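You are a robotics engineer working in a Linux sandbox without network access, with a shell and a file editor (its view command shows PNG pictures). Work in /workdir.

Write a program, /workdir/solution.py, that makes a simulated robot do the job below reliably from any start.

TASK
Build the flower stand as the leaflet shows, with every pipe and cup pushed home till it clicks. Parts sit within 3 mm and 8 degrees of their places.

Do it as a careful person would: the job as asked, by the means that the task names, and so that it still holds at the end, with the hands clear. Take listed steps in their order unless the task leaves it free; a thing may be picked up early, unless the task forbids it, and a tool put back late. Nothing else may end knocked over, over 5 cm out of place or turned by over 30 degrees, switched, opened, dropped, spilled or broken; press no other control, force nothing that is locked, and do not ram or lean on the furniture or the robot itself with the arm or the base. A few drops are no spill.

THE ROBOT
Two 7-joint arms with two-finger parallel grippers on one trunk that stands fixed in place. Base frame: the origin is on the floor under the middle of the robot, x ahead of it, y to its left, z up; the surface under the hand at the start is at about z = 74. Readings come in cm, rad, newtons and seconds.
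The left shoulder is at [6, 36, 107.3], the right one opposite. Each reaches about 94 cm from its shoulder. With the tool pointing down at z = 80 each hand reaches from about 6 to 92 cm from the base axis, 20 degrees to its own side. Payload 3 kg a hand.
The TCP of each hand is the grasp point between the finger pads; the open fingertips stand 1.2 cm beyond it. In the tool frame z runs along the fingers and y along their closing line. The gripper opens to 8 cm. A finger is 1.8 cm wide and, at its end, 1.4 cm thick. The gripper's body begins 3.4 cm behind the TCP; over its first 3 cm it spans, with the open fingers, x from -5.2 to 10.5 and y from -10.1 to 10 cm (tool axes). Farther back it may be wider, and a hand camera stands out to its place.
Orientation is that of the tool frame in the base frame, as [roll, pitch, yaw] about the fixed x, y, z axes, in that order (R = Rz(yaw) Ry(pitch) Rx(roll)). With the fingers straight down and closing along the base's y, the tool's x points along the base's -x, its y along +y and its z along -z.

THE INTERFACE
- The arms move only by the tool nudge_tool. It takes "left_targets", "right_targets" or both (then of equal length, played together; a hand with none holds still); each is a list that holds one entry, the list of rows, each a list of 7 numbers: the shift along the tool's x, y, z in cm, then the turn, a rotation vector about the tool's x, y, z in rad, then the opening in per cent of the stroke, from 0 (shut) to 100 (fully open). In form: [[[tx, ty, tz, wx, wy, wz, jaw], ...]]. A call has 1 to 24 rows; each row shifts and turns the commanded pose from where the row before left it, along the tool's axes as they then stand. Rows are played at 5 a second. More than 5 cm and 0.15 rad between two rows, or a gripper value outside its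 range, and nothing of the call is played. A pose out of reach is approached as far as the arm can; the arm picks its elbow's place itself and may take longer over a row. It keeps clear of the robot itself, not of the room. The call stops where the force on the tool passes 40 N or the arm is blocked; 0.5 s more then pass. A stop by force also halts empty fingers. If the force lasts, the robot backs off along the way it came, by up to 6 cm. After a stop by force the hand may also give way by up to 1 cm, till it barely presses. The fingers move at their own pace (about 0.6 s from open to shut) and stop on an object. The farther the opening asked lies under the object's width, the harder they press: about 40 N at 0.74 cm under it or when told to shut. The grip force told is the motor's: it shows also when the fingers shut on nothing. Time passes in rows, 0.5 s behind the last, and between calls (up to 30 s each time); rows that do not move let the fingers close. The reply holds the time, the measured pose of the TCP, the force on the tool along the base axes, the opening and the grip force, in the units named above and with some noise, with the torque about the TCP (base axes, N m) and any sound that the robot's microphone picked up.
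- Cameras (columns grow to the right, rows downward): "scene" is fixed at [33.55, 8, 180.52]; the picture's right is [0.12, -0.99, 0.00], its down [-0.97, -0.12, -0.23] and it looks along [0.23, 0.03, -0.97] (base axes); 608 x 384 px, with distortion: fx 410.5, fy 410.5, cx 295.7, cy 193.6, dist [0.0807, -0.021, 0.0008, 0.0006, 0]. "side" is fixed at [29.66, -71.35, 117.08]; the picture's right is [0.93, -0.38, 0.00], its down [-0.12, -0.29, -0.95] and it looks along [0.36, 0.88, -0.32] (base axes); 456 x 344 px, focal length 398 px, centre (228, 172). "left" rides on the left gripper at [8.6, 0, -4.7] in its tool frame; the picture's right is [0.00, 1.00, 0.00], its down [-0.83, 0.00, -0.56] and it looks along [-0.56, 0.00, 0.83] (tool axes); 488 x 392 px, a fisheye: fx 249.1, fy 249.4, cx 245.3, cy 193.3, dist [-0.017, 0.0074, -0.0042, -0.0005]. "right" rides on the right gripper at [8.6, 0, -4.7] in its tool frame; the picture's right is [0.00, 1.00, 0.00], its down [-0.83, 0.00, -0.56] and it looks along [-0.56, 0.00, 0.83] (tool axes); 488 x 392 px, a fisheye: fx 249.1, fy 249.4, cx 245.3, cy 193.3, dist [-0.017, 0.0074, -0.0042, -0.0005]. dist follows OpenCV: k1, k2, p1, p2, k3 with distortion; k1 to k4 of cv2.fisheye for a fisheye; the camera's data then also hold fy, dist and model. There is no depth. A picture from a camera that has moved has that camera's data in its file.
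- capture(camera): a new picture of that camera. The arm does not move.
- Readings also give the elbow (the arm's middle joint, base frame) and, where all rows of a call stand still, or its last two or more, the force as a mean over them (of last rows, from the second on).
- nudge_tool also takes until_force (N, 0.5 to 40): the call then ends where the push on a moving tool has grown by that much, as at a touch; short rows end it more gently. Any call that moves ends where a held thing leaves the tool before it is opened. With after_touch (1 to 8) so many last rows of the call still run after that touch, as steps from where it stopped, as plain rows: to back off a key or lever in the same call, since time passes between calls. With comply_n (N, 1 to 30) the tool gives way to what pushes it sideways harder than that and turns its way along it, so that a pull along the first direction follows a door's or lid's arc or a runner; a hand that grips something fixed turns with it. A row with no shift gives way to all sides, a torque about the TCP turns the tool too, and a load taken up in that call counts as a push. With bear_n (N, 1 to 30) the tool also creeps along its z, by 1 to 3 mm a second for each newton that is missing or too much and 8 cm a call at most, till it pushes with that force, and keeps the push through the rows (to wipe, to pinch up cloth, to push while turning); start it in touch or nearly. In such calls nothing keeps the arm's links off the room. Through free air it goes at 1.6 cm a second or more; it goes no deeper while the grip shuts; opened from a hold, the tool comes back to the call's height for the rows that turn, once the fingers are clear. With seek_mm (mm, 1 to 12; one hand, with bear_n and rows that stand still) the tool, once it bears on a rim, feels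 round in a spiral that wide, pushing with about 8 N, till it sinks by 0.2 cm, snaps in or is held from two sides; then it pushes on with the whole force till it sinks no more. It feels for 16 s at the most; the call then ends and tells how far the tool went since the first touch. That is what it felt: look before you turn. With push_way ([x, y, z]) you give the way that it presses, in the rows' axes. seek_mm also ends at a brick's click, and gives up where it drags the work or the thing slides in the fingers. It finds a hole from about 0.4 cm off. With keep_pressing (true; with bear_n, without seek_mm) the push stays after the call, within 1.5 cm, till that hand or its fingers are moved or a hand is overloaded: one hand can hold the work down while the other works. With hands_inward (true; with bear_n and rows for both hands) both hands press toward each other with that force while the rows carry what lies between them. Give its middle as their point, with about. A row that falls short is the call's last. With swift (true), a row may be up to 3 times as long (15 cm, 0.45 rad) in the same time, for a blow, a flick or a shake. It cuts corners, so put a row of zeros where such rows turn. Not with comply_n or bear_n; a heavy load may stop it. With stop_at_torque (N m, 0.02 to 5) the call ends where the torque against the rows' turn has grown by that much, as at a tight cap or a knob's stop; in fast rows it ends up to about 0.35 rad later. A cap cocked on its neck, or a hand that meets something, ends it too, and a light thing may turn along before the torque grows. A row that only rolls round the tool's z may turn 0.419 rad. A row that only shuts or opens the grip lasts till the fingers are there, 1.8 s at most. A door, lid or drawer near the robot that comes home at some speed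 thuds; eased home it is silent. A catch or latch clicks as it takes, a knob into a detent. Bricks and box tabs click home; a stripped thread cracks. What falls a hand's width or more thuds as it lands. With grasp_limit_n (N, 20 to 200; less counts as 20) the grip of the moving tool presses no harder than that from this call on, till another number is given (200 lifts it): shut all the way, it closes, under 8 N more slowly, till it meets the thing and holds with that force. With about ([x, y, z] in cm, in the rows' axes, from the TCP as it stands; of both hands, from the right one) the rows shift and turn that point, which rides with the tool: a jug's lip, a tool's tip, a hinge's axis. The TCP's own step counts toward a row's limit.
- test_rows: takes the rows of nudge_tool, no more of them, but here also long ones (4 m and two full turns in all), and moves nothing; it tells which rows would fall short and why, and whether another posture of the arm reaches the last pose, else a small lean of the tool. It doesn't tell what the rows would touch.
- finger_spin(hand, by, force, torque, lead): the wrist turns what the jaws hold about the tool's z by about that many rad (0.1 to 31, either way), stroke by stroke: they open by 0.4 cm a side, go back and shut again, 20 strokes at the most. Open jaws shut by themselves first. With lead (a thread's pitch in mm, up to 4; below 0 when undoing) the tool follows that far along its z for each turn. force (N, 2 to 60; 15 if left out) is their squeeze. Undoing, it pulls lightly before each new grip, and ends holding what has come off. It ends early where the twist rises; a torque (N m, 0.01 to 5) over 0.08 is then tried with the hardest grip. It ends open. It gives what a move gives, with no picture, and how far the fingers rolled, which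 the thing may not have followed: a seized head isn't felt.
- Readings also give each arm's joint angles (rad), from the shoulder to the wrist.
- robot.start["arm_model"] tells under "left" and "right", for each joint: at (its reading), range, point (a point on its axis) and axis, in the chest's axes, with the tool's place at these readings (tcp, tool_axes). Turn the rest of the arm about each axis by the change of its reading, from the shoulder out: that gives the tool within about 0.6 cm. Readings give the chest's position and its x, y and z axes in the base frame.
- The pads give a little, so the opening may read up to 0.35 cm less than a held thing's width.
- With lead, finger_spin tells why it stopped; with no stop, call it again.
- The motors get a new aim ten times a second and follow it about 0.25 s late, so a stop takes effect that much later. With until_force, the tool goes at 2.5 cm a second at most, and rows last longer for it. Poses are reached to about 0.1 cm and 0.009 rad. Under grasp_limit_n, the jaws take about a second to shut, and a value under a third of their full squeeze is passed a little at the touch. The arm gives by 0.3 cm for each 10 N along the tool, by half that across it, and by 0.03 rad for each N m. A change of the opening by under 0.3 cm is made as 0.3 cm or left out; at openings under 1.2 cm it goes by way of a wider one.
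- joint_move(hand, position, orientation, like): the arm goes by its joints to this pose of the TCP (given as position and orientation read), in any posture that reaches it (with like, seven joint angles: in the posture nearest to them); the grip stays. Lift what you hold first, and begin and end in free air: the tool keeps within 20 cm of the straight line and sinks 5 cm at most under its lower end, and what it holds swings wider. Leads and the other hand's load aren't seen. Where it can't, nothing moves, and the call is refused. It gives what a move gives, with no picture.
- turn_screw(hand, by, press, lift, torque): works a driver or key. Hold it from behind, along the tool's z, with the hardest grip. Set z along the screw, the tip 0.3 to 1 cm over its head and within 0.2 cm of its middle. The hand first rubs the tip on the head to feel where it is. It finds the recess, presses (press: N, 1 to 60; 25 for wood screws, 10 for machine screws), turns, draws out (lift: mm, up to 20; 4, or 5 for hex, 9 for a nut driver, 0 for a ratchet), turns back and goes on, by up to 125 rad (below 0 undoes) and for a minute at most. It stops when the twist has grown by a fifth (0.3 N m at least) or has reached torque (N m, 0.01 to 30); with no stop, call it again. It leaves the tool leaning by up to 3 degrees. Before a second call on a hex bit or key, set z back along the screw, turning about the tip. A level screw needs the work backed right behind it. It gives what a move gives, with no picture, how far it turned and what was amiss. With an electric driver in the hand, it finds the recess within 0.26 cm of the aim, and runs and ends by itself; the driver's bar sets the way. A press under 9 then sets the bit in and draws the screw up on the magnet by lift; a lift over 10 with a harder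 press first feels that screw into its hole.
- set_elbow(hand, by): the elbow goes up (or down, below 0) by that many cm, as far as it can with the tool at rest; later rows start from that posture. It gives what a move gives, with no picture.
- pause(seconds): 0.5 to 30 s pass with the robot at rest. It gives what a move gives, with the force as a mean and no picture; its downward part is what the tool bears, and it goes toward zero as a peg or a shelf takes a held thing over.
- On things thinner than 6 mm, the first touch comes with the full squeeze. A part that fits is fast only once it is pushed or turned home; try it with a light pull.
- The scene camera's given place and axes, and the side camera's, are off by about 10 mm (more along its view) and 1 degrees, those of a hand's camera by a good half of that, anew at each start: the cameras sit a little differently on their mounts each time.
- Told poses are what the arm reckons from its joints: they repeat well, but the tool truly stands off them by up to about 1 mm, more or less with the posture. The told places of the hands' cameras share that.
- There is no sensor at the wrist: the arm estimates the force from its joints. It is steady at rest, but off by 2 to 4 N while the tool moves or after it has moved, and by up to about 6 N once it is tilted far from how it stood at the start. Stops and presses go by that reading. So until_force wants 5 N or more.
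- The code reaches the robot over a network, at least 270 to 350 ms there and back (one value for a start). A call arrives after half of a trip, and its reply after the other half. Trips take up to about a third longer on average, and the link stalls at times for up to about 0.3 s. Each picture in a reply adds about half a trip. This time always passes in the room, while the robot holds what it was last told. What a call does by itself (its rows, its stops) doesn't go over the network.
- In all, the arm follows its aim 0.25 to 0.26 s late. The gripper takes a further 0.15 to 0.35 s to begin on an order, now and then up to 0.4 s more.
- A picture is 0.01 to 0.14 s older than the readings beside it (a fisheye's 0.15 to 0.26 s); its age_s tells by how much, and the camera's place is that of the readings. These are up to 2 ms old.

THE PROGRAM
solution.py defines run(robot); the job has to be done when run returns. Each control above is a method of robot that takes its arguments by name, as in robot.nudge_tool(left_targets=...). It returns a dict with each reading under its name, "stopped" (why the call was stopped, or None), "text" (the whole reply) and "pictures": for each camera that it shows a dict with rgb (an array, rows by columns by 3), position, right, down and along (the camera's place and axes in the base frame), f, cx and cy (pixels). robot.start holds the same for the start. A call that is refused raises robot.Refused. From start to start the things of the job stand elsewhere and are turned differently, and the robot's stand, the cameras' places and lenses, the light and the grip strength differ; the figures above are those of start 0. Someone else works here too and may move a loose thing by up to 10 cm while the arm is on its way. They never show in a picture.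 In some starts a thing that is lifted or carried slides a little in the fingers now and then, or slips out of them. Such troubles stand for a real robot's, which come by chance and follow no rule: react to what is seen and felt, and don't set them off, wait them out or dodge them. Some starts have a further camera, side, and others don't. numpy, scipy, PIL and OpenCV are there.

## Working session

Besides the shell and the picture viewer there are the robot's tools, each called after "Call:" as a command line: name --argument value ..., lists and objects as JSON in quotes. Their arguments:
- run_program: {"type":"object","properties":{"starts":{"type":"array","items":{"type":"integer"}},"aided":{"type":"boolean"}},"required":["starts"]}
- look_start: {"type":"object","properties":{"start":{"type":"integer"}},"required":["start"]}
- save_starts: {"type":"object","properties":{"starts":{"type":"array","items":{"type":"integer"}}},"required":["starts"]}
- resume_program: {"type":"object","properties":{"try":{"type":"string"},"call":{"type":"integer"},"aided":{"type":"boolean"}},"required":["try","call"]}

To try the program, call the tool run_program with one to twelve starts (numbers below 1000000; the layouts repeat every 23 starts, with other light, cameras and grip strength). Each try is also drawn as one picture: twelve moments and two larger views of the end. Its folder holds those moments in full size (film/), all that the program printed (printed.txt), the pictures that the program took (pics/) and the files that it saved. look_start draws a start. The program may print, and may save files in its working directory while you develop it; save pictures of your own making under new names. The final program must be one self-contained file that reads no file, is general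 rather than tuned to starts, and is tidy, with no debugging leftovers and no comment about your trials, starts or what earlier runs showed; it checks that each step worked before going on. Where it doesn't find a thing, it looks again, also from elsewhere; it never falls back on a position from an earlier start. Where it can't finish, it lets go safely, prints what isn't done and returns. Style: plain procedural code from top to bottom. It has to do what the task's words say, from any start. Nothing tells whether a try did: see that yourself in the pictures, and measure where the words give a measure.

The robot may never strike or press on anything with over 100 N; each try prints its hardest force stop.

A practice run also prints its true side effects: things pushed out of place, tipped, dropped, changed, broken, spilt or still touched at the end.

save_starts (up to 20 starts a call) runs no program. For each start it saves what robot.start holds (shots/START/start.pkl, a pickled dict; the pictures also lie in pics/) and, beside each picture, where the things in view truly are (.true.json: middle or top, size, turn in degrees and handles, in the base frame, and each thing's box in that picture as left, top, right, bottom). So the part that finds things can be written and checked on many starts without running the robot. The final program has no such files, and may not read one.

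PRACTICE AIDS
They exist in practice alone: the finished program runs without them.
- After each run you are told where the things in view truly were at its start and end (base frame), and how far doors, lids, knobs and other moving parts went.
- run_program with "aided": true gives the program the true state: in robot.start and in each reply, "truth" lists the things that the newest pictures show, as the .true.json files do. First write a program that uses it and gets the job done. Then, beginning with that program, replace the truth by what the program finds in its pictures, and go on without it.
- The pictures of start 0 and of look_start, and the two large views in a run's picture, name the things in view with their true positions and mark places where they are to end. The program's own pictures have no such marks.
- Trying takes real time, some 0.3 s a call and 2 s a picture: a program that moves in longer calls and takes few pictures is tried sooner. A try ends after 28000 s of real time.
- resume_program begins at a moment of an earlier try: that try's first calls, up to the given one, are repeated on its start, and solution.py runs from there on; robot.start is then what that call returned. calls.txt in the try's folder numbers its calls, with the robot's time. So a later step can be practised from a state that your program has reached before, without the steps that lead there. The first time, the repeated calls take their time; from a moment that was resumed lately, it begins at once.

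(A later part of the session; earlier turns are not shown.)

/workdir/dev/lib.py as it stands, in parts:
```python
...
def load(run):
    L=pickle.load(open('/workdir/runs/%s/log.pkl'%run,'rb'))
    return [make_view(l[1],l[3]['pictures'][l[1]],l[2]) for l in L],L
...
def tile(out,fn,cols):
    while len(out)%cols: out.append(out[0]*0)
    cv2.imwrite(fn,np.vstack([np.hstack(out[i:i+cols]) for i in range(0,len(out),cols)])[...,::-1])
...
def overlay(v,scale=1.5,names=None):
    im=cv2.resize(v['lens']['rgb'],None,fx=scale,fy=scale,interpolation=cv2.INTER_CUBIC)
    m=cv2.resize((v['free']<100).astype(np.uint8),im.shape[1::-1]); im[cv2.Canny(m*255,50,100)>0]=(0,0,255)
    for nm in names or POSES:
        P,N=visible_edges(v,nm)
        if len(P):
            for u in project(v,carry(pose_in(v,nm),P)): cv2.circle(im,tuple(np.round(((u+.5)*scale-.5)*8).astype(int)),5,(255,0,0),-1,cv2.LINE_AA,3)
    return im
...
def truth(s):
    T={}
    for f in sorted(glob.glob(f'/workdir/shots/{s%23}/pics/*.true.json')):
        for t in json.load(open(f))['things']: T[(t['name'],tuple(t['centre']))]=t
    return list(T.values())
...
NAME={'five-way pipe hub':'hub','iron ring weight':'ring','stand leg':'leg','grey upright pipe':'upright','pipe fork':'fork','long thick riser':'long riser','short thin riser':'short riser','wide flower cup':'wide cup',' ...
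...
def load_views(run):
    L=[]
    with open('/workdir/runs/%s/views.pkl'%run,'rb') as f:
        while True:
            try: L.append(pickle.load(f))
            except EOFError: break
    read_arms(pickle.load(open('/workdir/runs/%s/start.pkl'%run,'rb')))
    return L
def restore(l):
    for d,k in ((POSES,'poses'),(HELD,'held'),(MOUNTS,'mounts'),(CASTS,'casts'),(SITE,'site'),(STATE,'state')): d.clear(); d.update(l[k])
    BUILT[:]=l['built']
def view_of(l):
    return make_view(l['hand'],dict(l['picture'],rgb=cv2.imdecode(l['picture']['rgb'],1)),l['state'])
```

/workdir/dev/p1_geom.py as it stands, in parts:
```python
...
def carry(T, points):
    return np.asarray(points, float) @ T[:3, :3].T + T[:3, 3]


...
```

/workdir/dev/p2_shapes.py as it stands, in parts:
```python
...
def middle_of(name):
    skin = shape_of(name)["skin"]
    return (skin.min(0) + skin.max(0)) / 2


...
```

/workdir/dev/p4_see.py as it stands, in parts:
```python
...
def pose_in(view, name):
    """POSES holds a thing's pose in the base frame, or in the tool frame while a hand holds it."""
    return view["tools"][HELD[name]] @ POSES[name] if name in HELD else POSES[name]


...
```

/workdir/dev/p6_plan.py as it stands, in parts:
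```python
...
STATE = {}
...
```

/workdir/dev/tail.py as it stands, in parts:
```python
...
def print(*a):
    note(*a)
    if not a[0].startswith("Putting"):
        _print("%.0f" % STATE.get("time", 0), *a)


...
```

```bash
cd /workdir/runs; for r in 012_start118 012_start133 013_start136; do echo == $r; grep -v neighbour $r/notes.txt | cut -c1-170 | grep -E "found (upright|hub)|Setback|confirm (upright|hub)|pick (upright|hub)|do not see|Putting|Pushing|again" | cut -c1-150| tail -42; done
```

```text
== 012_start118
  49 v13 found upright 0.44 [ 89.36 -19.66  75.56] 90.72
  49 v13 Putting the narrow cup aside.
 102 v16 Putting the ring aside.
 138 v19 pick hub left 0.32 [61.68  3.97 79.95] 0.22 [71.12  9.95 79.84] 0.0
 143 v20 confirm hub 0.76 [-0.02  0.   -0.14]
 148 v21 confirm hub 0.71 [0.02 0.04 0.13]
 167 v22 pick hub right 0.96 [71.17  7.13 76.96] 11.94 [71.12  7.18 77.33] 12.0
 179 v23 confirm hub 0.76 [ 0.08  0.09 -0.11]
 184 v24 confirm hub 0.72 [-0.   -0.06  0.09]
 234 v28 pick hub right 1.19 [68.24  9.94 76.94] 12.7 [71.12  7.18 77.33] 12.0
 244 v29 confirm hub 0.7 [ 0.14  0.05 -0.05]
 249 v30 confirm hub 0.69 [-0.05  0.01  0.07]
 301 v34 pick hub right 1.24 [68.33 10.03 77.06] 10.48 [71.11  7.18 77.33] 12.04
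 310 v35 confirm hub 0.64 [-0.07  0.03 -0.02]
 315 v36 confirm hub 0.6 [ 0.02 -0.03  0.01]
 367 v40 pick hub right 1.21 [68.35 10.   77.08] 10.76 [71.12  7.18 77.33] 12.01
 378 v41 confirm hub 0.62 [-0.11 -0.02  0.17]
 382 v42 confirm hub 0.6 [ 0.04 -0.   -0.06]
 435 v46 Putting the fork aside.
 476 v49 Setback: the upright cannot be taken.
 528 v61 again block 0.77 hub 0.61 wide cup 0.73 narrow cup 0.80 ring 0.84 upright 0.10 fork 0.73 long riser 0.67 short riser 0.43
 528 v61 found upright 0.31 [ 53.56 -25.86  76.  ] 88.41
 528 v61 pick upright left 0.77 [ 49.77 -26.07  76.37] 43.41 [71.1  10.28 87.27] 45.11
 542 v62 confirm upright 0.32 [ 0.5  -1.56  0.3 ]
 542 v62 Setback: the upright is not where it was.
 595 v74 again block 0.83 hub 0.60 wide cup 0.70 narrow cup 0.79 ring 0.84 upright 0.23 fork 0.72 long riser 0.59 short riser 0.50
 595 v74 found upright 0.28 [91.16 30.69 76.06] 88.83
 595 v74 I do not see the upright.
 595 v74 Setback: the upright is not in sight.
 648 v86 again block 0.82 hub 0.60 wide cup 0.69 narrow cup 0.78 ring 0.84 upright 0.00 fork 0.73 long riser 0.64 short riser 0.49
 648 v86 found upright 0.27 [83.59 68.42 75.05] 89.77
 648 v86 I do not see the upright.
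 648 v86 Setback: the upright is not in sight.
 702 v98 again block 0.80 hub 0.61 wide cup 0.70 narrow cup 0.82 ring 0.83 upright 0.00 fork 0.73 long riser 0.70 short riser 0.56
 702 v98 found upright 0.32 [83.68 68.07 75.37] 84.32
 702 v98 pick upright left 1.73 [80.07 67.87 76.65] 24.32 [70.75  9.2  87.19] 59.79
 712 v99 confirm upright 0.2 [ 1.    0.88 -0.16]
 712 v99 Setback: the upright is not where it was.
 761 v111 again block 0.81 hub 0.61 wide cup 0.71 narrow cup 0.79 ring 0.85 upright 0.26 fork 0.75 long riser 0.62 short riser 0.57
 761 v111 found upright 0.28 [ 55.13 -47.1   76.25] 95.86
 761 v111 I do not see the upright.
 761 v111 Setback: the upright is not in sight.
== 012_start133
 179 v21 confirm hub 0.67 [-0.03 -0.03  0.11]
 199 v22 pick hub right 1.13 [72.2   8.05 76.97] 19.97 [72.14  8.14 77.29] 20.0
 202 v23 confirm hub 0.74 [ 0.    0.07 -0.12]
 207 v24 confirm hub 0.72 [ 0.  -0.1  0.1]
 258 v28 pick hub right 1.38 [69.22 10.86 77.01] 11.88 [72.14  8.18 77.31] 12.01
 268 v29 confirm hub 0.76 [ 0.03  0.07 -0.09]
 273 v30 confirm hub 0.73 [-0.06  0.01  0.09]
 326 v34 pick hub right 1.39 [69.43 11.04 77.08] 11.09 [72.14  8.18 77.31] 12.01
 336 v35 confirm hub 0.73 [-0.24  0.07  0.03]
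 341 v36 confirm hub 0.73 [ 0.   -0.   -0.01]
 394 v40 pick hub right 1.41 [69.29 10.99 77.16] 10.73 [72.14  8.18 77.31] 12.02
 404 v41 confirm hub 0.7 [-0.3   0.02  0.11]
 408 v42 confirm hub 0.71 [ 0.07 -0.01 -0.08]
 462 v49 Setback: the leg 4 met something on its way in.
 534 v61 again block 0.80 leg 4 0.78 hub 0.36 wide cup 0.66 narrow cup 0.86 ring 0.88 upright 0.32 fork 0.70 long riser 0.79 short riser 0.71
 534 v61 found hub 0.65 [72.2  10.33 77.79] 0.28
 534 v61 found upright 0.3 [89.79 68.31 75.03] 90.05
 534 v61 pick hub right 1.23 [72.23  7.55 77.02] 12.03 [72.14  8.18 77.31] 12.0
 555 v62 confirm hub 0.71 [ 0.08 -0.16  0.18]
 559 v63 confirm hub 0.64 [-0.02  0.05 -0.06]
 616 v68 pick upright right 1.35 [ 58.52 -20.8   76.82] 40.05 [72.33 11.04 84.1 ] 42.15
 626 v69 confirm upright 0.37 [-0.03  0.02 -0.32]
 626 v69 Setback: the upright is not where it was.
 673 v81 again block 0.81 hub 0.47 wide cup 0.66 narrow cup 0.87 ring 0.86 upright 0.26 fork 0.70 long riser 0.79 short riser 0.73
 673 v81 found hub 0.62 [72.23 10.79 77.75] 0.17
 673 v81 found upright 0.24 [100.55  30.22  75.09] 81.64
 673 v81 I do not see the upright.
 673 v81 Setback: the upright is not in sight.
 736 v93 again block 0.86 hub 0.63 wide cup 0.74 narrow cup 0.87 ring 0.87 upright 0.00 fork 0.73 long riser 0.72 short riser 0.66
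 736 v93 found upright 0.3 [86.52 68.41 74.93] 90.32
 736 v93 pick upright left 2.34 [82.8  68.67 75.82] 30.32 [72.04  9.83 87.1 ] 60.51
 746 v94 confirm upright 0.28 [0.82 0.95 0.39]
 746 v94 Setback: the upright is not where it was.
 800 v106 again block 0.86 hub 0.64 wide cup 0.78 narrow cup 0.88 ring 0.87 upright 0.10 fork 0.71 long riser 0.80 short riser 0.72
 800 v106 found upright 0.3 [ 58.27 -21.14  76.1 ] 84.13
 800 v106 pick upright right 1.8 [ 58.53 -20.93  76.7 ] 39.13 [71.96 10.24 83.73] 45.71
 813 v107 confirm upright 0.37 [-0.07  0.13 -0.3 ]
 813 v107 Setback: the upright is not where it was.
 860 v119 again block 0.86 hub 0.63 wide cup 0.66 narrow cup 0.85 ring 0.88 upright 0.22 fork 0.72 long riser 0.77 short riser 0.75
 860 v119 found upright 0.25 [93.82 -1.24 75.19] 84.35
 860 v119 I do not see the upright.
 860 v119 Setback: the upright is not in sight.
== 013_start136
  51 v13 again block 0.00 leg 1 0.00 leg 2 0.00 leg 3 0.00 leg 4 0.00 hub 0.00 wide cup 0.00 narrow cup 0.00 ring 0.00 upright 0.00 fork 0.00 long ris
  51 v13 found hub 0.36 [50.98 23.25 77.23] 3.2
  51 v13 found upright 0.67 [ 56.06 -13.3   76.08] 85.65
  51 v13 Putting the wide cup aside.
 117 v16 Putting the narrow cup aside.
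 150 v19 Putting the fork aside.
 194 v22 Putting the long riser aside.
 233 v25 pick hub right 0.39 [50.74 23.21 79.36] 18.59 [70.94  9.94 79.84] 15.0
 246 v26 confirm hub 0.38 [-0.08 -0.07  0.12]
 246 v26 Setback: the hub is not where it was.
 292 v38 again block 0.79 leg 1 0.84 leg 2 0.85 leg 3 0.83 leg 4 0.78 hub 0.29 wide cup 0.71 narrow cup 0.76 ring 0.87 upright 0.61 fork 0.70 long ris
 292 v38 found hub 0.31 [51.49 23.1  77.58] 8.06
 292 v38 I do not see the hub.
 292 v38 Setback: the hub or the block is not in sight.
 349 v50 again block 0.78 leg 1 0.85 leg 2 0.86 leg 3 0.83 leg 4 0.76 hub 0.00 wide cup 0.71 narrow cup 0.81 ring 0.86 upright 0.64 fork 0.70 long ris
 349 v50 found hub 0.31 [53.19 25.14 77.14] 2.78
 349 v50 pick hub left 0.42 [53.28 25.19 79.38] 2.78 [71.03  9.94 79.85] 0.0
 358 v51 confirm hub 0.32 [-0.67 -0.75 -0.17]
 358 v51 Setback: the hub is not where it was.
 409 v63 again block 0.78 leg 1 0.88 leg 2 0.88 leg 3 0.84 leg 4 0.78 hub 0.19 wide cup 0.72 narrow cup 0.80 ring 0.89 upright 0.68 fork 0.69 long ris
 409 v63 found hub 0.35 [52.69 21.01 77.66] 3.51
 409 v63 pick hub left 0.45 [52.8  20.93 79.89] 3.51 [71.03  9.94 79.85] 0.0
 418 v64 confirm hub 0.43 [-0.83  2.03 -0.03]
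 422 v64 Setback: the fingers met something beside the hub.
 473 v76 again block 0.79 leg 1 0.86 leg 2 0.89 leg 3 0.84 leg 4 0.77 hub 0.29 wide cup 0.70 narrow cup 0.81 ring 0.89 upright 0.67 fork 0.68 long ris
 473 v76 found hub 0.29 [51.23 23.21 76.91] 2.02
 473 v76 I do not see the hub.
 473 v76 Setback: the hub or the block is not in sight.
 530 v88 again block 0.70 leg 1 0.86 leg 2 0.81 leg 3 0.87 leg 4 0.80 hub 0.00 wide cup 0.72 narrow cup 0.80 ring 0.85 upright 0.61 fork 0.71 long ris
 530 v88 found hub 0.32 [53.02 21.85 77.87] 0.95
 530 v88 pick hub left 0.39 [53.05 21.87 80.11] 0.95 [71.03  9.94 79.85] 0.0
 538 v89 confirm hub 0.42 [-2.05  0.64 -0.3 ]
 543 v89 Setback: the fingers met something beside the hub.
```

```bash
cd /workdir; cat > tmp/a1.py <<'E'
exec(open('/workdir/dev/lib.py').read())
out=[]
for run,idx,nm in (('012_start118',62,'upright'),('012_start133',69,'upright'),('013_start136',26,'hub'),('013_start136',64,'hub')):
    L=load_views(run); l=L[idx]; restore(l); v=view_of(l)
    out.append(overlay(v,1.6,[nm]))
    print(run,[ (t['name'],t['centre'],t.get('turn'),t.get('size')) for t in l['truth'] or [] if 'upright' in t['name'] or 'hub' in t['name'] or 'board' in t['name']] if isinstance(l['truth'],list) else l['truth'])
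tile(out,'tmp/a.png',2)
E
python3 tmp/a1.py
```

```text
012_start118 [('five-way pipe hub', [71.1, 10.1, 77.7], None, [7.2, 7.2, 5.6]), ('grey upright pipe', [52.4, -25.5, 75.7], None, [2.7, 2.7, 9.3]), ('pipe work board', [71.0, 10.0, 74.4], None, [76.0, 35.0, 0.9])]
012_start133 [('five-way pipe hub', [72.3, 10.8, 77.7], None, [7.2, 7.2, 5.6]), ('grey upright pipe', [58.1, -20.7, 75.8], None, [2.7, 2.7, 9.3]), ('pipe work board', [76.0, 10.0, 74.4], None, [76.0, 35.0, 0.9])]
013_start136 [('five-way pipe hub', [51.6, 23.3, 77.3], None, [7.2, 7.2, 5.6]), ('grey upright pipe', [56.1, -13.3, 76.1], None, [2.7, 2.7, 9.3]), ('pipe work board', [71.0, 10.0, 74.4], None, [76.0, 35.0, 0.9])]
013_start136 [('five-way pipe hub', [51.6, 23.3, 77.3], None, [7.2, 7.2, 5.6]), ('grey upright pipe', [56.1, -13.3, 76.1], None, [2.7, 2.7, 9.3]), ('pipe work board', [71.0, 10.0, 74.4], None, [76.0, 35.0, 0.9])]
```

View /workdir/tmp/a.png

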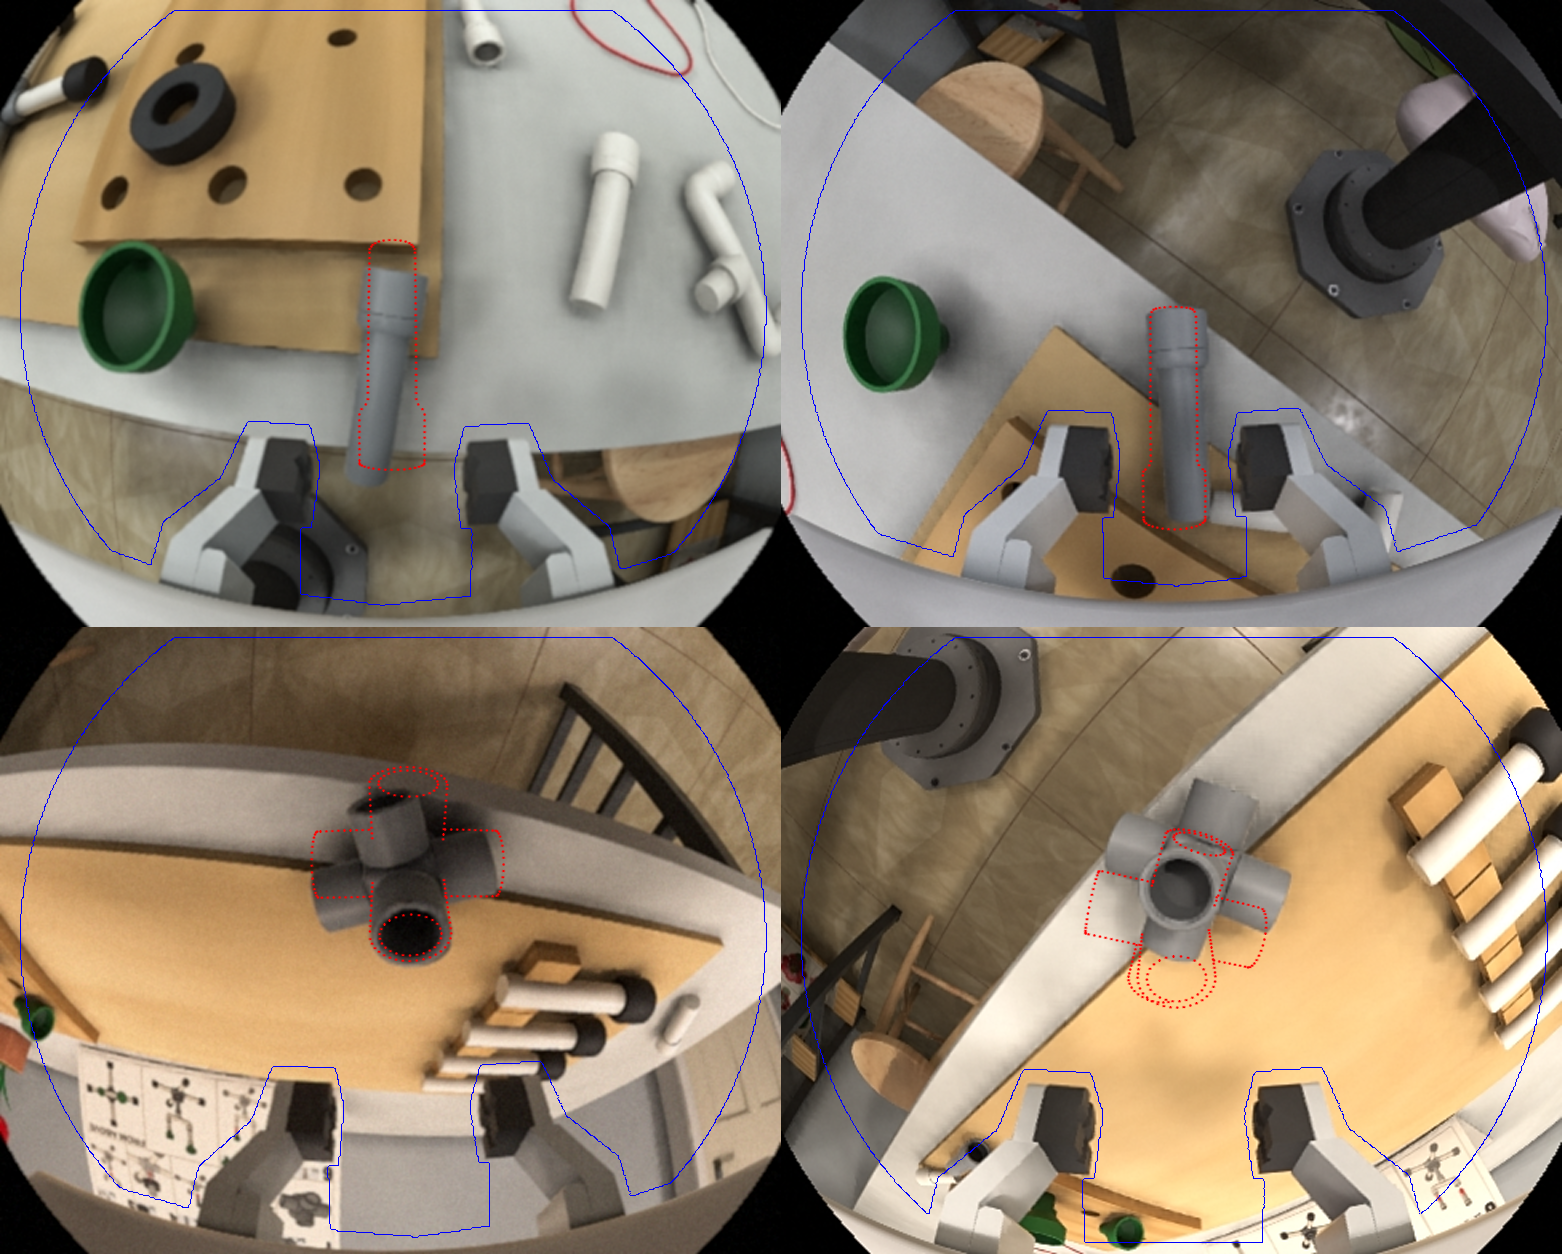

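```bash
cd /workdir; cat > tmp/a2.py <<'E'
exec(open('/workdir/dev/lib.py').read())
import os
for run in sorted(os.listdir('runs')):
    if not run.startswith(('012','013')): continue
    s=int(run.split('start')[1]); L=load_views(run)
    T0={t['name']:t['centre'] for t in truth(s) if t['name']!='stand leg'}
    seen={}
    for i,l in enumerate(L[:16]):
        for t in l['truth'] or []:
            if t['name'] in T0 and t['name'] in NAME and math.dist(t['centre'],T0[t['name']])>1 and t['name'] not in seen:
                seen[t['name']]=(i,T0[t['name']],t['centre'])
    print(run,s%23,seen)
E
python3 tmp/a2.py; python3 - <<'E'
import json,glob
t=json.load(open(sorted(glob.glob('/workdir/shots/21/pics/*scene*.true.json'))[0]))
for x in t['things']: print({k:v for k,v in x.items() if k!='box'})
E
```

```text
012_start116 1 {}
012_start118 3 {}
012_start120 5 {}
012_start124 9 {}
012_start126 11 {}
012_start131 16 {}
012_start133 18 {}
012_start137 22 {}
013_start119 4 {}
013_start127 12 {}
013_start135 20 {}
013_start136 21 {}
{'name': 'five-way pipe hub', 'centre': [51.6, 23.2, 77.3], 'size': [7.2, 7.2, 5.6], 'yaw': 114.0, 'tilt': 17, 'foot_top_z': [73.2, 81.4]}
{'name': 'iron ring weight', 'centre': [85.4, 43.0, 75.9], 'size': [5.8, 5.8, 2.0], 'yaw': 152.0, 'tilt': 0, 'foot_top_z': [74.9, 76.9]}
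{'name': 'stand leg', 'centre': [59.0, 36.6, 76.6], 'size': [3.4, 3.4, 11.8], 'yaw': 0.0, 'tilt': 90, 'foot_top_z': [74.6, 78.6]}
{'name': 'stand leg', 'centre': [65.2, 36.6, 76.6], 'size': [3.4, 3.4, 11.8], 'yaw': 0.0, 'tilt': 90, 'foot_top_z': [74.6, 78.6]}
{'name': 'stand leg', 'centre': [71.4, 36.6, 76.6], 'size': [3.4, 3.4, 11.8], 'yaw': 0.0, 'tilt': 90, 'foot_top_z': [74.6, 78.6]}
{'name': 'stand leg', 'centre': [77.6, 36.6, 76.6], 'size': [3.4, 3.4, 11.8], 'yaw': 0.0, 'tilt': 90, 'foot_top_z': [74.6, 78.6]}
{'name': 'grey upright pipe', 'centre': [56.0, -13.3, 76.1], 'size': [2.7, 2.7, 9.3], 'yaw': -14.0, 'tilt': 87, 'foot_top_z': [74.3, 78.0]}
{'name': 'pipe fork', 'centre': [81.5, -2.5, 76.3], 'size': [13.5, 2.7, 8.0], 'yaw': 163.0, 'tilt': 91, 'foot_top_z': [74.7, 77.9]}
{'name': 'long thick riser', 'centre': [71.7, 11.3, 76.1], 'size': [2.7, 2.7, 9.8], 'yaw': -1.0, 'tilt': 87, 'foot_top_z': [74.3, 78.0]}
{'name': 'short thin riser', 'centre': [55.9, -23.8, 75.9], 'size': [2.3, 2.3, 6.6], 'yaw': 128.0, 'tilt': 85, 'foot_top_z': [74.3, 77.6]}
{'name': 'wide flower cup', 'centre': [59.8, 5.6, 77.5], 'size': [5.2, 4.9, 5.2], 'yaw': 86.0, 'tilt': 0, 'foot_top_z': [74.9, 80.1]}
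{'name': 'narrow flower cup', 'centre': [67.2, 6.8, 76.4], 'size': [4.0, 3.8, 5.2], 'yaw': 57.0, 'tilt': 72, 'foot_top_z': [73.8, 79.0]}
{'name': 'drilled wooden block', 'centre': [71.0, -17.0, 75.7], 'size': [19.6, 25.6, 1.6], 'yaw': -90.0, 'tilt': 0, 'foot_top_z': [74.9, 76.5]}
{'name': 'pipe work board', 'centre': [71.0, 10.0, 74.4], 'size': [76.0, 35.0, 0.9], 'yaw': -90.0, 'tilt': 0, 'foot_top_z': [74.0, 74.9]}
```

```bash
cd /workdir/runs; echo == 124; grep -v neighbour 012_start124/notes.txt | cut -c1-150 | grep -vE "confirm hub|pick hub|pick correction|leg" | tail -75
```

```text
== 124
 675 v72 seat fork 0.81 [  0.67 118.  ] [52.25  6.88 86.17] [-0.05 -0.1   0.02]
 679 v73 hold fork 0.73 [-0.01  0.01  0.03] [ 0.04 -0.15  0.03]
 679 v73 seat fork 0.78 [  0.61 219.  ] [52.25  6.91 86.18] [0.   0.03 0.01]
 682 v73 aim fork [-0.01 -0.1   2.36] 0.2
 685 v73 probe fork [0.02 0.02 0.22] [0.5 0.5 2.3] [0.9 1.2 0.2]
 689 v73 pick fork right 0.54 [52.24  6.88 89.72] 9.64 [52.24  6.88 89.72] 9.64
 696 v74 confirm fork 0.75 [ 0.09 -0.06  0.17]
 700 v75 confirm fork 0.66 [ 0.01 -0.02  0.01]
 702 v75 askew 0.05
 702 v75   TEXT nudge_tool heard: snap
 706 v75 push fork -0.72 1
 710 v75 Setback: the long riser cannot be taken.
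 768 v87 again block 0.85 hub 0.66 wide cup 0.70 narrow cup 0.86 long riser 0.15 short riser 0.77
 768 v87 found long riser 0.44 [ 61.51 -35.69  74.98] 88.62
 768 v87 Putting the wide cup aside.
 768 v87 pick wide cup right 2.76 [ 60.65 -37.99  78.69] 14.61 [47.13 31.82 79.73] 15.0
 786 v88 confirm wide cup 0.65 [-0.1   0.14  0.13]
 791 v89 confirm wide cup 0.74 [ 0.   -0.01  0.  ]
 808 v90 hold wide cup 0.83 [ 0.05  0.06 -0.01] [ 0.16 -0.07 -0.04]
 819 v90 Pushing the long riser into the open.
 830 v91 confirm long riser 0.82 [-0.26  0.04  0.22]
 894 v103 again block 0.85 hub 0.67 wide cup 0.70 narrow cup 0.82 long riser 0.19 short riser 0.77
 894 v103 found long riser 0.58 [ 61.38 -36.82  75.61] 95.6
 894 v103 pick long riser right 1.6 [ 65.19 -38.37  76.07] 50.6 [ 53.11  11.99 101.29] 44.86
 908 v104 confirm long riser 0.79 [-0.22  0.04 -0.39]
 913 v105 confirm long riser 0.85 [-0.    0.04 -0.05]
 927 v106 hold long riser 0.88 [-0.1   0.03  0.05] [-0.07  1.38  0.09]
 927 v106 seat long riser 0.82 [ 0.82 59.  ] [52.44 12.34 92.31] [ 0.05 -0.06 -0.02]
 930 v107 hold long riser 0.87 [ 0.02 -0.    0.01] [ 0.06 -1.41 -0.06]
 930 v107 seat long riser 0.71 [  0.71 166.  ] [52.46 12.33 92.43] [ 0.02 -0.01  0.12]
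 933 v107 aim long riser [-0.04 -0.05  2.25] 0.29
 936 v107 probe long riser [-0.07  0.06  0.18] [-0.3  2.5  3. ] [-0.8  3.   1.9]
 936 v107   TEXT nudge_tool heard: snap
 940 v107 push long riser -0.0 1
 943 v107 Pushing the short riser into the open.
 964 v108 confirm short riser 0.92 [-0.1   0.06 -0.07]
1035 v120 again block 0.84 hub 0.66 wide cup 0.70 narrow cup 0.88 short riser 0.16
1035 v120 found short riser 0.69 [51.7  -8.95 76.01] 83.63
1035 v120 Pushing the short riser into the open.
1046 v121 confirm short riser 0.76 [ 0.01  0.05 -0.07]
1116 v133 again block 0.82 hub 0.67 wide cup 0.70 narrow cup 0.87 short riser 0.25
1116 v133 found short riser 0.63 [53.55 -8.85 75.9 ] 84.65
1116 v133 Pushing the short riser into the open.
1128 v134 confirm short riser 0.86 [-0.04  0.02 -0.01]
1198 v146 again block 0.82 hub 0.66 wide cup 0.69 narrow cup 0.86 short riser 0.24
1198 v146 found short riser 0.63 [55.42 -8.76 75.92] 84.28
1198 v146 Putting the short riser aside.
1198 v146 pick short riser right 4.04 [56.61 -8.72 76.76] 5.72 [71.12 -8.28 76.64] 5.0
1217 v147 confirm short riser 0.69 [0.15 0.05 0.09]
1222 v148 confirm short riser 0.73 [0.01 0.   0.01]
1231 v149 hold short riser 0.83 [-0.19  0.06  0.3 ] [0.03 4.32 0.23]
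1242 v149 pick short riser right 1.19 [71.15 -4.84 76.79] 25.08 [53.08  1.48 98.11] 60.0
1246 v150 confirm short riser 0.94 [-0.03  0.07 -0.19]
1251 v151 confirm short riser 0.92 [-0.01 -0.03  0.03]
1262 v152 hold short riser 0.0 [0. 0. 0.] [0. 0. 0.]
1262 v152 Setback: the short riser has shifted in the fingers.
1330 v164 again block 0.81 hub 0.67 wide cup 0.69 narrow cup 0.86 short riser 0.66
1330 v164 pick short riser right 1.25 [71.13 -4.92 76.58] 22.52 [52.81  1.56 98.11] 60.06
1344 v165 confirm short riser 0.91 [-0.03  0.02 -0.11]
1349 v166 confirm short riser 0.9 [-0.03  0.01 -0.03]
1360 v167 hold short riser 0.0 [0. 0. 0.] [0. 0. 0.]
1360 v167 Setback: the short riser has shifted in the fingers.
1424 v179 again block 0.78 hub 0.65 wide cup 0.70 narrow cup 0.87 short riser 0.67
1424 v179 pick short riser right 1.16 [71.27 -4.94 76.71] 23.96 [53.07  1.5  98.12] 60.03
1436 v180 confirm short riser 0.89 [-0.11  0.04 -0.01]
1441 v181 confirm short riser 0.91 [ 0.01  0.01 -0.01]
1451 v182 hold short riser 0.0 [0. 0. 0.] [0. 0. 0.]
1451 v182 Setback: the short riser has shifted in the fingers.
1513 v194 again block 0.80 hub 0.64 wide cup 0.69 narrow cup 0.87 short riser 0.64
1513 v194 pick short riser right 1.19 [71.11 -4.96 76.8 ] 23.33 [53.09  1.48 98.04] 60.08
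1526 v195 confirm short riser 0.92 [-0.    0.13 -0.09]
1530 v196 confirm short riser 0.9 [-0.03  0.   -0.03]
1541 v197 hold short riser 0.0 [0. 0. 0.] [0. 0. 0.]
1541 v197 Setback: the short riser has shifted in the fingers.
1567 v197 Not done: short riser, wide cup, narrow cup.
```

```bash
cd /workdir/runs; echo == 137; grep -v neighbour 012_start137/notes.txt | cut -c1-150 | grep -vE "confirm hub|pick hub|pick correction|leg" | sed -n '/pick ring/,$p' | tail -75
```

```text
== 137
 594 v62 aim ring [ 0.17  0.03 10.54] 0.26
 596 v62 probe ring [ 0.15 -0.01  9.77] [-0.9 -1.1 -3.3] [-0.6 -0.6 -4. ]
 598 v63 hold ring 0.86 [-0. -0. -0.] [ 0.02 -0.02  0.02]
 598 v63 seat ring 0.67 [  0.49 138.  ] [57.06 -0.55 78.07] [-0.02  0.   -0.05]
 600 v63 aim ring [-0.11  0.01 10.56] 0.19
 604 v63 probe ring [-0.19 -0.05  8.95] [-1.4 -0.7 -3.4] [-0.6 -1.8 -4.1]
 606 v64 hold ring 0.84 [-0.17 -0.24  0.04] [-0.69 11.82 -0.59]
 606 v64 seat ring 0.67 [  0.51 110.  ] [57.09 -0.53 78.12] [0.03 0.02 0.04]
 609 v64 aim ring [-0.    0.17 10.61] 0.09
 612 v64 probe ring [-0.01  0.22  9.76] [-0.1 -2.3 -3.5] [-0.6 -1.2 -4.7]
 613 v65 hold ring 0.8 [-0.03 -0.03  0.01] [-0.91  1.72 -0.61]
 613 v65 seat ring 0.63 [ 0.34 75.  ] [57.09 -0.58 78.08] [ 0.   -0.05 -0.04]
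 616 v65 aim ring [ 0.06 -0.12 10.64] 0.1
 626 v65 probe ring [-0.13 -0.12  4.49] [ 0.6 -1.6 -4.2] [-1.4 -1.3 -3.5]
 629 v66 hold ring 0.77 [ 0.   -0.    0.01] [0.15 0.07 0.1 ]
 629 v66 seat ring 0.63 [ 0.35 77.  ] [57.14 -0.6  78.08] [ 0.05 -0.01  0.  ]
 632 v66 aim ring [ 0.36  0.03 10.59] 0.14
 634 v66 probe ring [0.39 0.03 9.88] [ 0.5 -1.6 -3.6] [ 1.1 -0.7 -4. ]
 636 v67 hold ring 0.82 [0.02 0.02 0.01] [ 0.1  -1.02  0.08]
 636 v67 seat ring 0.63 [ 0.35 81.  ] [57.18 -0.59 78.08] [ 0.04  0.01 -0.  ]
 638 v67 aim ring [-0.32 -0.01 10.57] 0.25
 641 v67 probe ring [-0.38  0.05  9.63] [ 0.8 -1.5 -3.6] [ 0.5 -0.1 -3.9]
 642 v68 hold ring 0.74 [-0.07 -0.13 -0.02] [0.21 7.43 0.04]
 642 v68 seat ring 0.63 [ 0.35 67.  ] [57.21 -0.62 78.05] [ 0.03 -0.03 -0.03]
 645 v68 aim ring [-0.01  0.35 10.66] 0.23
 648 v68 probe ring [-0.01  0.42  9.88] [-0.4 -0.9 -3.4] [ 0.9 -1.9 -4.2]
 649 v69 hold ring 0.78 [-0.01 -0.01  0.03] [-0.41  0.44 -0.2 ]
 649 v69 seat ring 0.65 [ 0.28 75.  ] [57.17 -0.61 78.05] [-0.05  0.01 -0.01]
 652 v69 aim ring [ 0.07 -0.42 10.57] 0.41
 661 v69 probe ring [-0.03 -0.31  4.77] [ 0.8 -2.7 -2.8] [ 0.1 -0.6 -4.4]
 665 v69 Setback: the ring does not go in.
 723 v81 again block 0.80 hub 0.59 wide cup 0.64 narrow cup 0.81 ring 0.38 fork 0.78 long riser 0.63 short riser 0.25
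 723 v81 found ring 0.85 [ 67.05 -26.42  77.49] 0.37
 723 v81 found short riser 0.56 [ 53.29 -49.11  75.13] 86.08
 723 v81 pick ring right 1.56 [ 67.27 -26.55  78.43] 47.37 [57.3  -0.77 79.88] 46.27
 741 v82 confirm ring 0.82 [-0.1   0.1   0.07]
 746 v83 confirm ring 0.77 [ 0.1  -0.03 -0.08]
 755 v84 hold ring 0.9 [-0.03 -0.07 -0.14] [ 0.32 -1.19  0.39]
 755 v84 seat ring 0.68 [ 0.73 48.  ] [56.93 -0.64 78.12] [-0.14  0.07  0.18]
 758 v85 hold ring 0.91 [ 0.01 -0.01 -0.02] [ 0.07 -0.39  0.08]
 758 v85 seat ring 0.68 [  0.56 134.  ] [56.93 -0.62 78.11] [-0.    0.02 -0.01]
 760 v85 aim ring [ 0.02 -0.04 10.46] 0.18
 774 v85 probe ring [-0.02 -0.04  0.13] [ 2.7 -0.5 -3.6] [ 1.8 -0.5 -4.7]
 780 v85 pick fork right 2.21 [ 64.83 -16.34  77.24] 45.11 [60.32  3.69 93.54] 45.05
 786 v86 confirm fork 0.81 [ 0.15 -0.02 -0.17]
 791 v87 confirm fork 0.78 [-0.02  0.03  0.09]
 806 v88 hold fork 0.84 [ 0.02 -0.03 -0.04] [ 0.11 -0.99 -0.12]
 806 v88 seat fork 0.78 [ 0.75 93.  ] [56.94 -0.65 86.24] [ 0.03  0.02 -0.12]
 810 v89 hold fork 0.68 [ 0.22 -0.43 -0.91] [ 1.55  7.03 -1.51]
 810 v89 seat fork 0.64 [  0.78 188.  ] [56.92 -0.66 86.21] [-0.03 -0.01 -0.03]
 812 v89 aim fork [ 0.03 -0.    2.31] 0.17
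 815 v89 probe fork [-0.04  0.    0.71] [ 3.4  1.  -0.8] [ 3.  -0.4 -0.5]
 819 v89 pick fork right 0.58 [56.94 -0.72 89.76] 9.75 [56.94 -0.72 89.76] 9.75
 825 v90 confirm fork 0.21 [ 0.09 -0.18  0.15]
 825 v90 Setback: the fork is not where it was.
 869 v102 again block 0.85 hub 0.48 wide cup 0.61 narrow cup 0.83 long riser 0.63 short riser 0.63
 869 v102 found hub 0.49 [56.93 -0.8  77.78] 0.14
 869 v102 pick fork left 0.56 [57.06 -0.84 89.97] 9.41 [57.06 -0.84 89.97] 9.41
 885 v103 confirm fork 0.26 [ 0.03  0.04 -0.11]
 885 v103 Setback: the fork is not where it was.
 936 v115 again block 0.83 hub 0.50 wide cup 0.60 narrow cup 0.84 long riser 0.59 short riser 0.65
 936 v115 pick fork left 0.55 [57.06 -0.82 89.88] 9.0 [57.06 -0.82 89.88] 9.0
 943 v116 confirm fork 0.33 [ 0.08  0.08 -0.05]
 943 v116 Setback: the fork is not where it was.
 996 v128 again block 0.80 hub 0.48 wide cup 0.61 narrow cup 0.80 long riser 0.60 short riser 0.64
 996 v128 found hub 0.48 [56.87 -0.71 77.79] 0.38
 996 v128 pick fork left 0.58 [57.15 -0.77 89.8 ] 8.9 [57.15 -0.77 89.8 ] 8.9
1012 v129 confirm fork 0.33 [ 0.14  0.04 -0.08]
1012 v129 Setback: the fork is not where it was.
1068 v141 again block 0.82 hub 0.49 wide cup 0.60 narrow cup 0.80 long riser 0.65 short riser 0.58
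1068 v141 found hub 0.47 [56.91 -0.77 77.79] 0.02
1068 v141 pick fork right 0.62 [57.22 -0.8  89.7 ] 11.4 [57.22 -0.8  89.7 ] 11.4
1090 v142 confirm fork 0.21 [0.09 0.05 0.09]
1090 v142 Setback: the fork is not where it was.
1098 v142 Not done: fork, long riser, short riser, wide cup, narrow cup.
```

```bash
cd /workdir; cat > tmp/a3.py <<'E'
exec(open('/workdir/dev/lib.py').read())
out=[]
for run,idx,nm in (('012_start124',151,['short riser']),('012_start124',152,['short riser']),('012_start137',88,['fork','upright']),('012_start137',89,['fork','upright']),('012_start137',90,['fork','upright']),('012_start137',103,['fork','upright'])):
    L=load_views(run); l=L[idx]; restore(l); v=view_of(l)
    out.append(overlay(v,1.3,nm))
    print(run,idx,[ (t['name'],t['centre'],t.get('yaw'),t.get('tilt')) for t in l['truth'] or [] if 'fork' in t['name'] or 'short' in t['name']], carry(pose_in(v,nm[0]),middle_of(nm[0])),STATE[l['hand']+'_gripper_width'])
tile(out,'tmp/a.png',3)
E
python3 tmp/a3.py
```

```text
012_start124 151 [('pipe fork', [52.4, 7.2, 90.3], -89.0, 0), ('short thin riser', [71.1, -7.1, 75.9], -8.0, 85)] [71.11 -7.08 75.8 ] 3.65
012_start124 152 [('pipe fork', [52.4, 7.2, 90.3], -89.0, 0), ('short thin riser', [52.6, 1.5, 102.5], 20.0, 2)] [ 52.48   1.49 102.57] 2.26
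012_start137 88 [('pipe fork', [56.9, -0.6, 97.1], -119.0, 1), ('short thin riser', [53.2, -49.1, 75.0], -82.0, 85)] [56.9  -0.63 97.18] 2.67
012_start137 89 [('pipe fork', [57.1, -0.6, 93.0], -119.0, 1), ('short thin riser', [53.2, -49.1, 75.0], -82.0, 85)] [57.11 -0.61 93.02] 2.67
012_start137 90 [('pipe fork', [58.1, -0.7, 91.3], -109.0, 19), ('short thin riser', [53.2, -49.1, 75.0], -82.0, 85)] [57.02 -0.58 90.21] 4.06
012_start137 103 [('pipe fork', [58.1, -0.7, 91.3], -109.0, 19), ('short thin riser', [53.2, -49.1, 75.0], -82.0, 85)] [57.09 -0.82 90.42] 3.99
```

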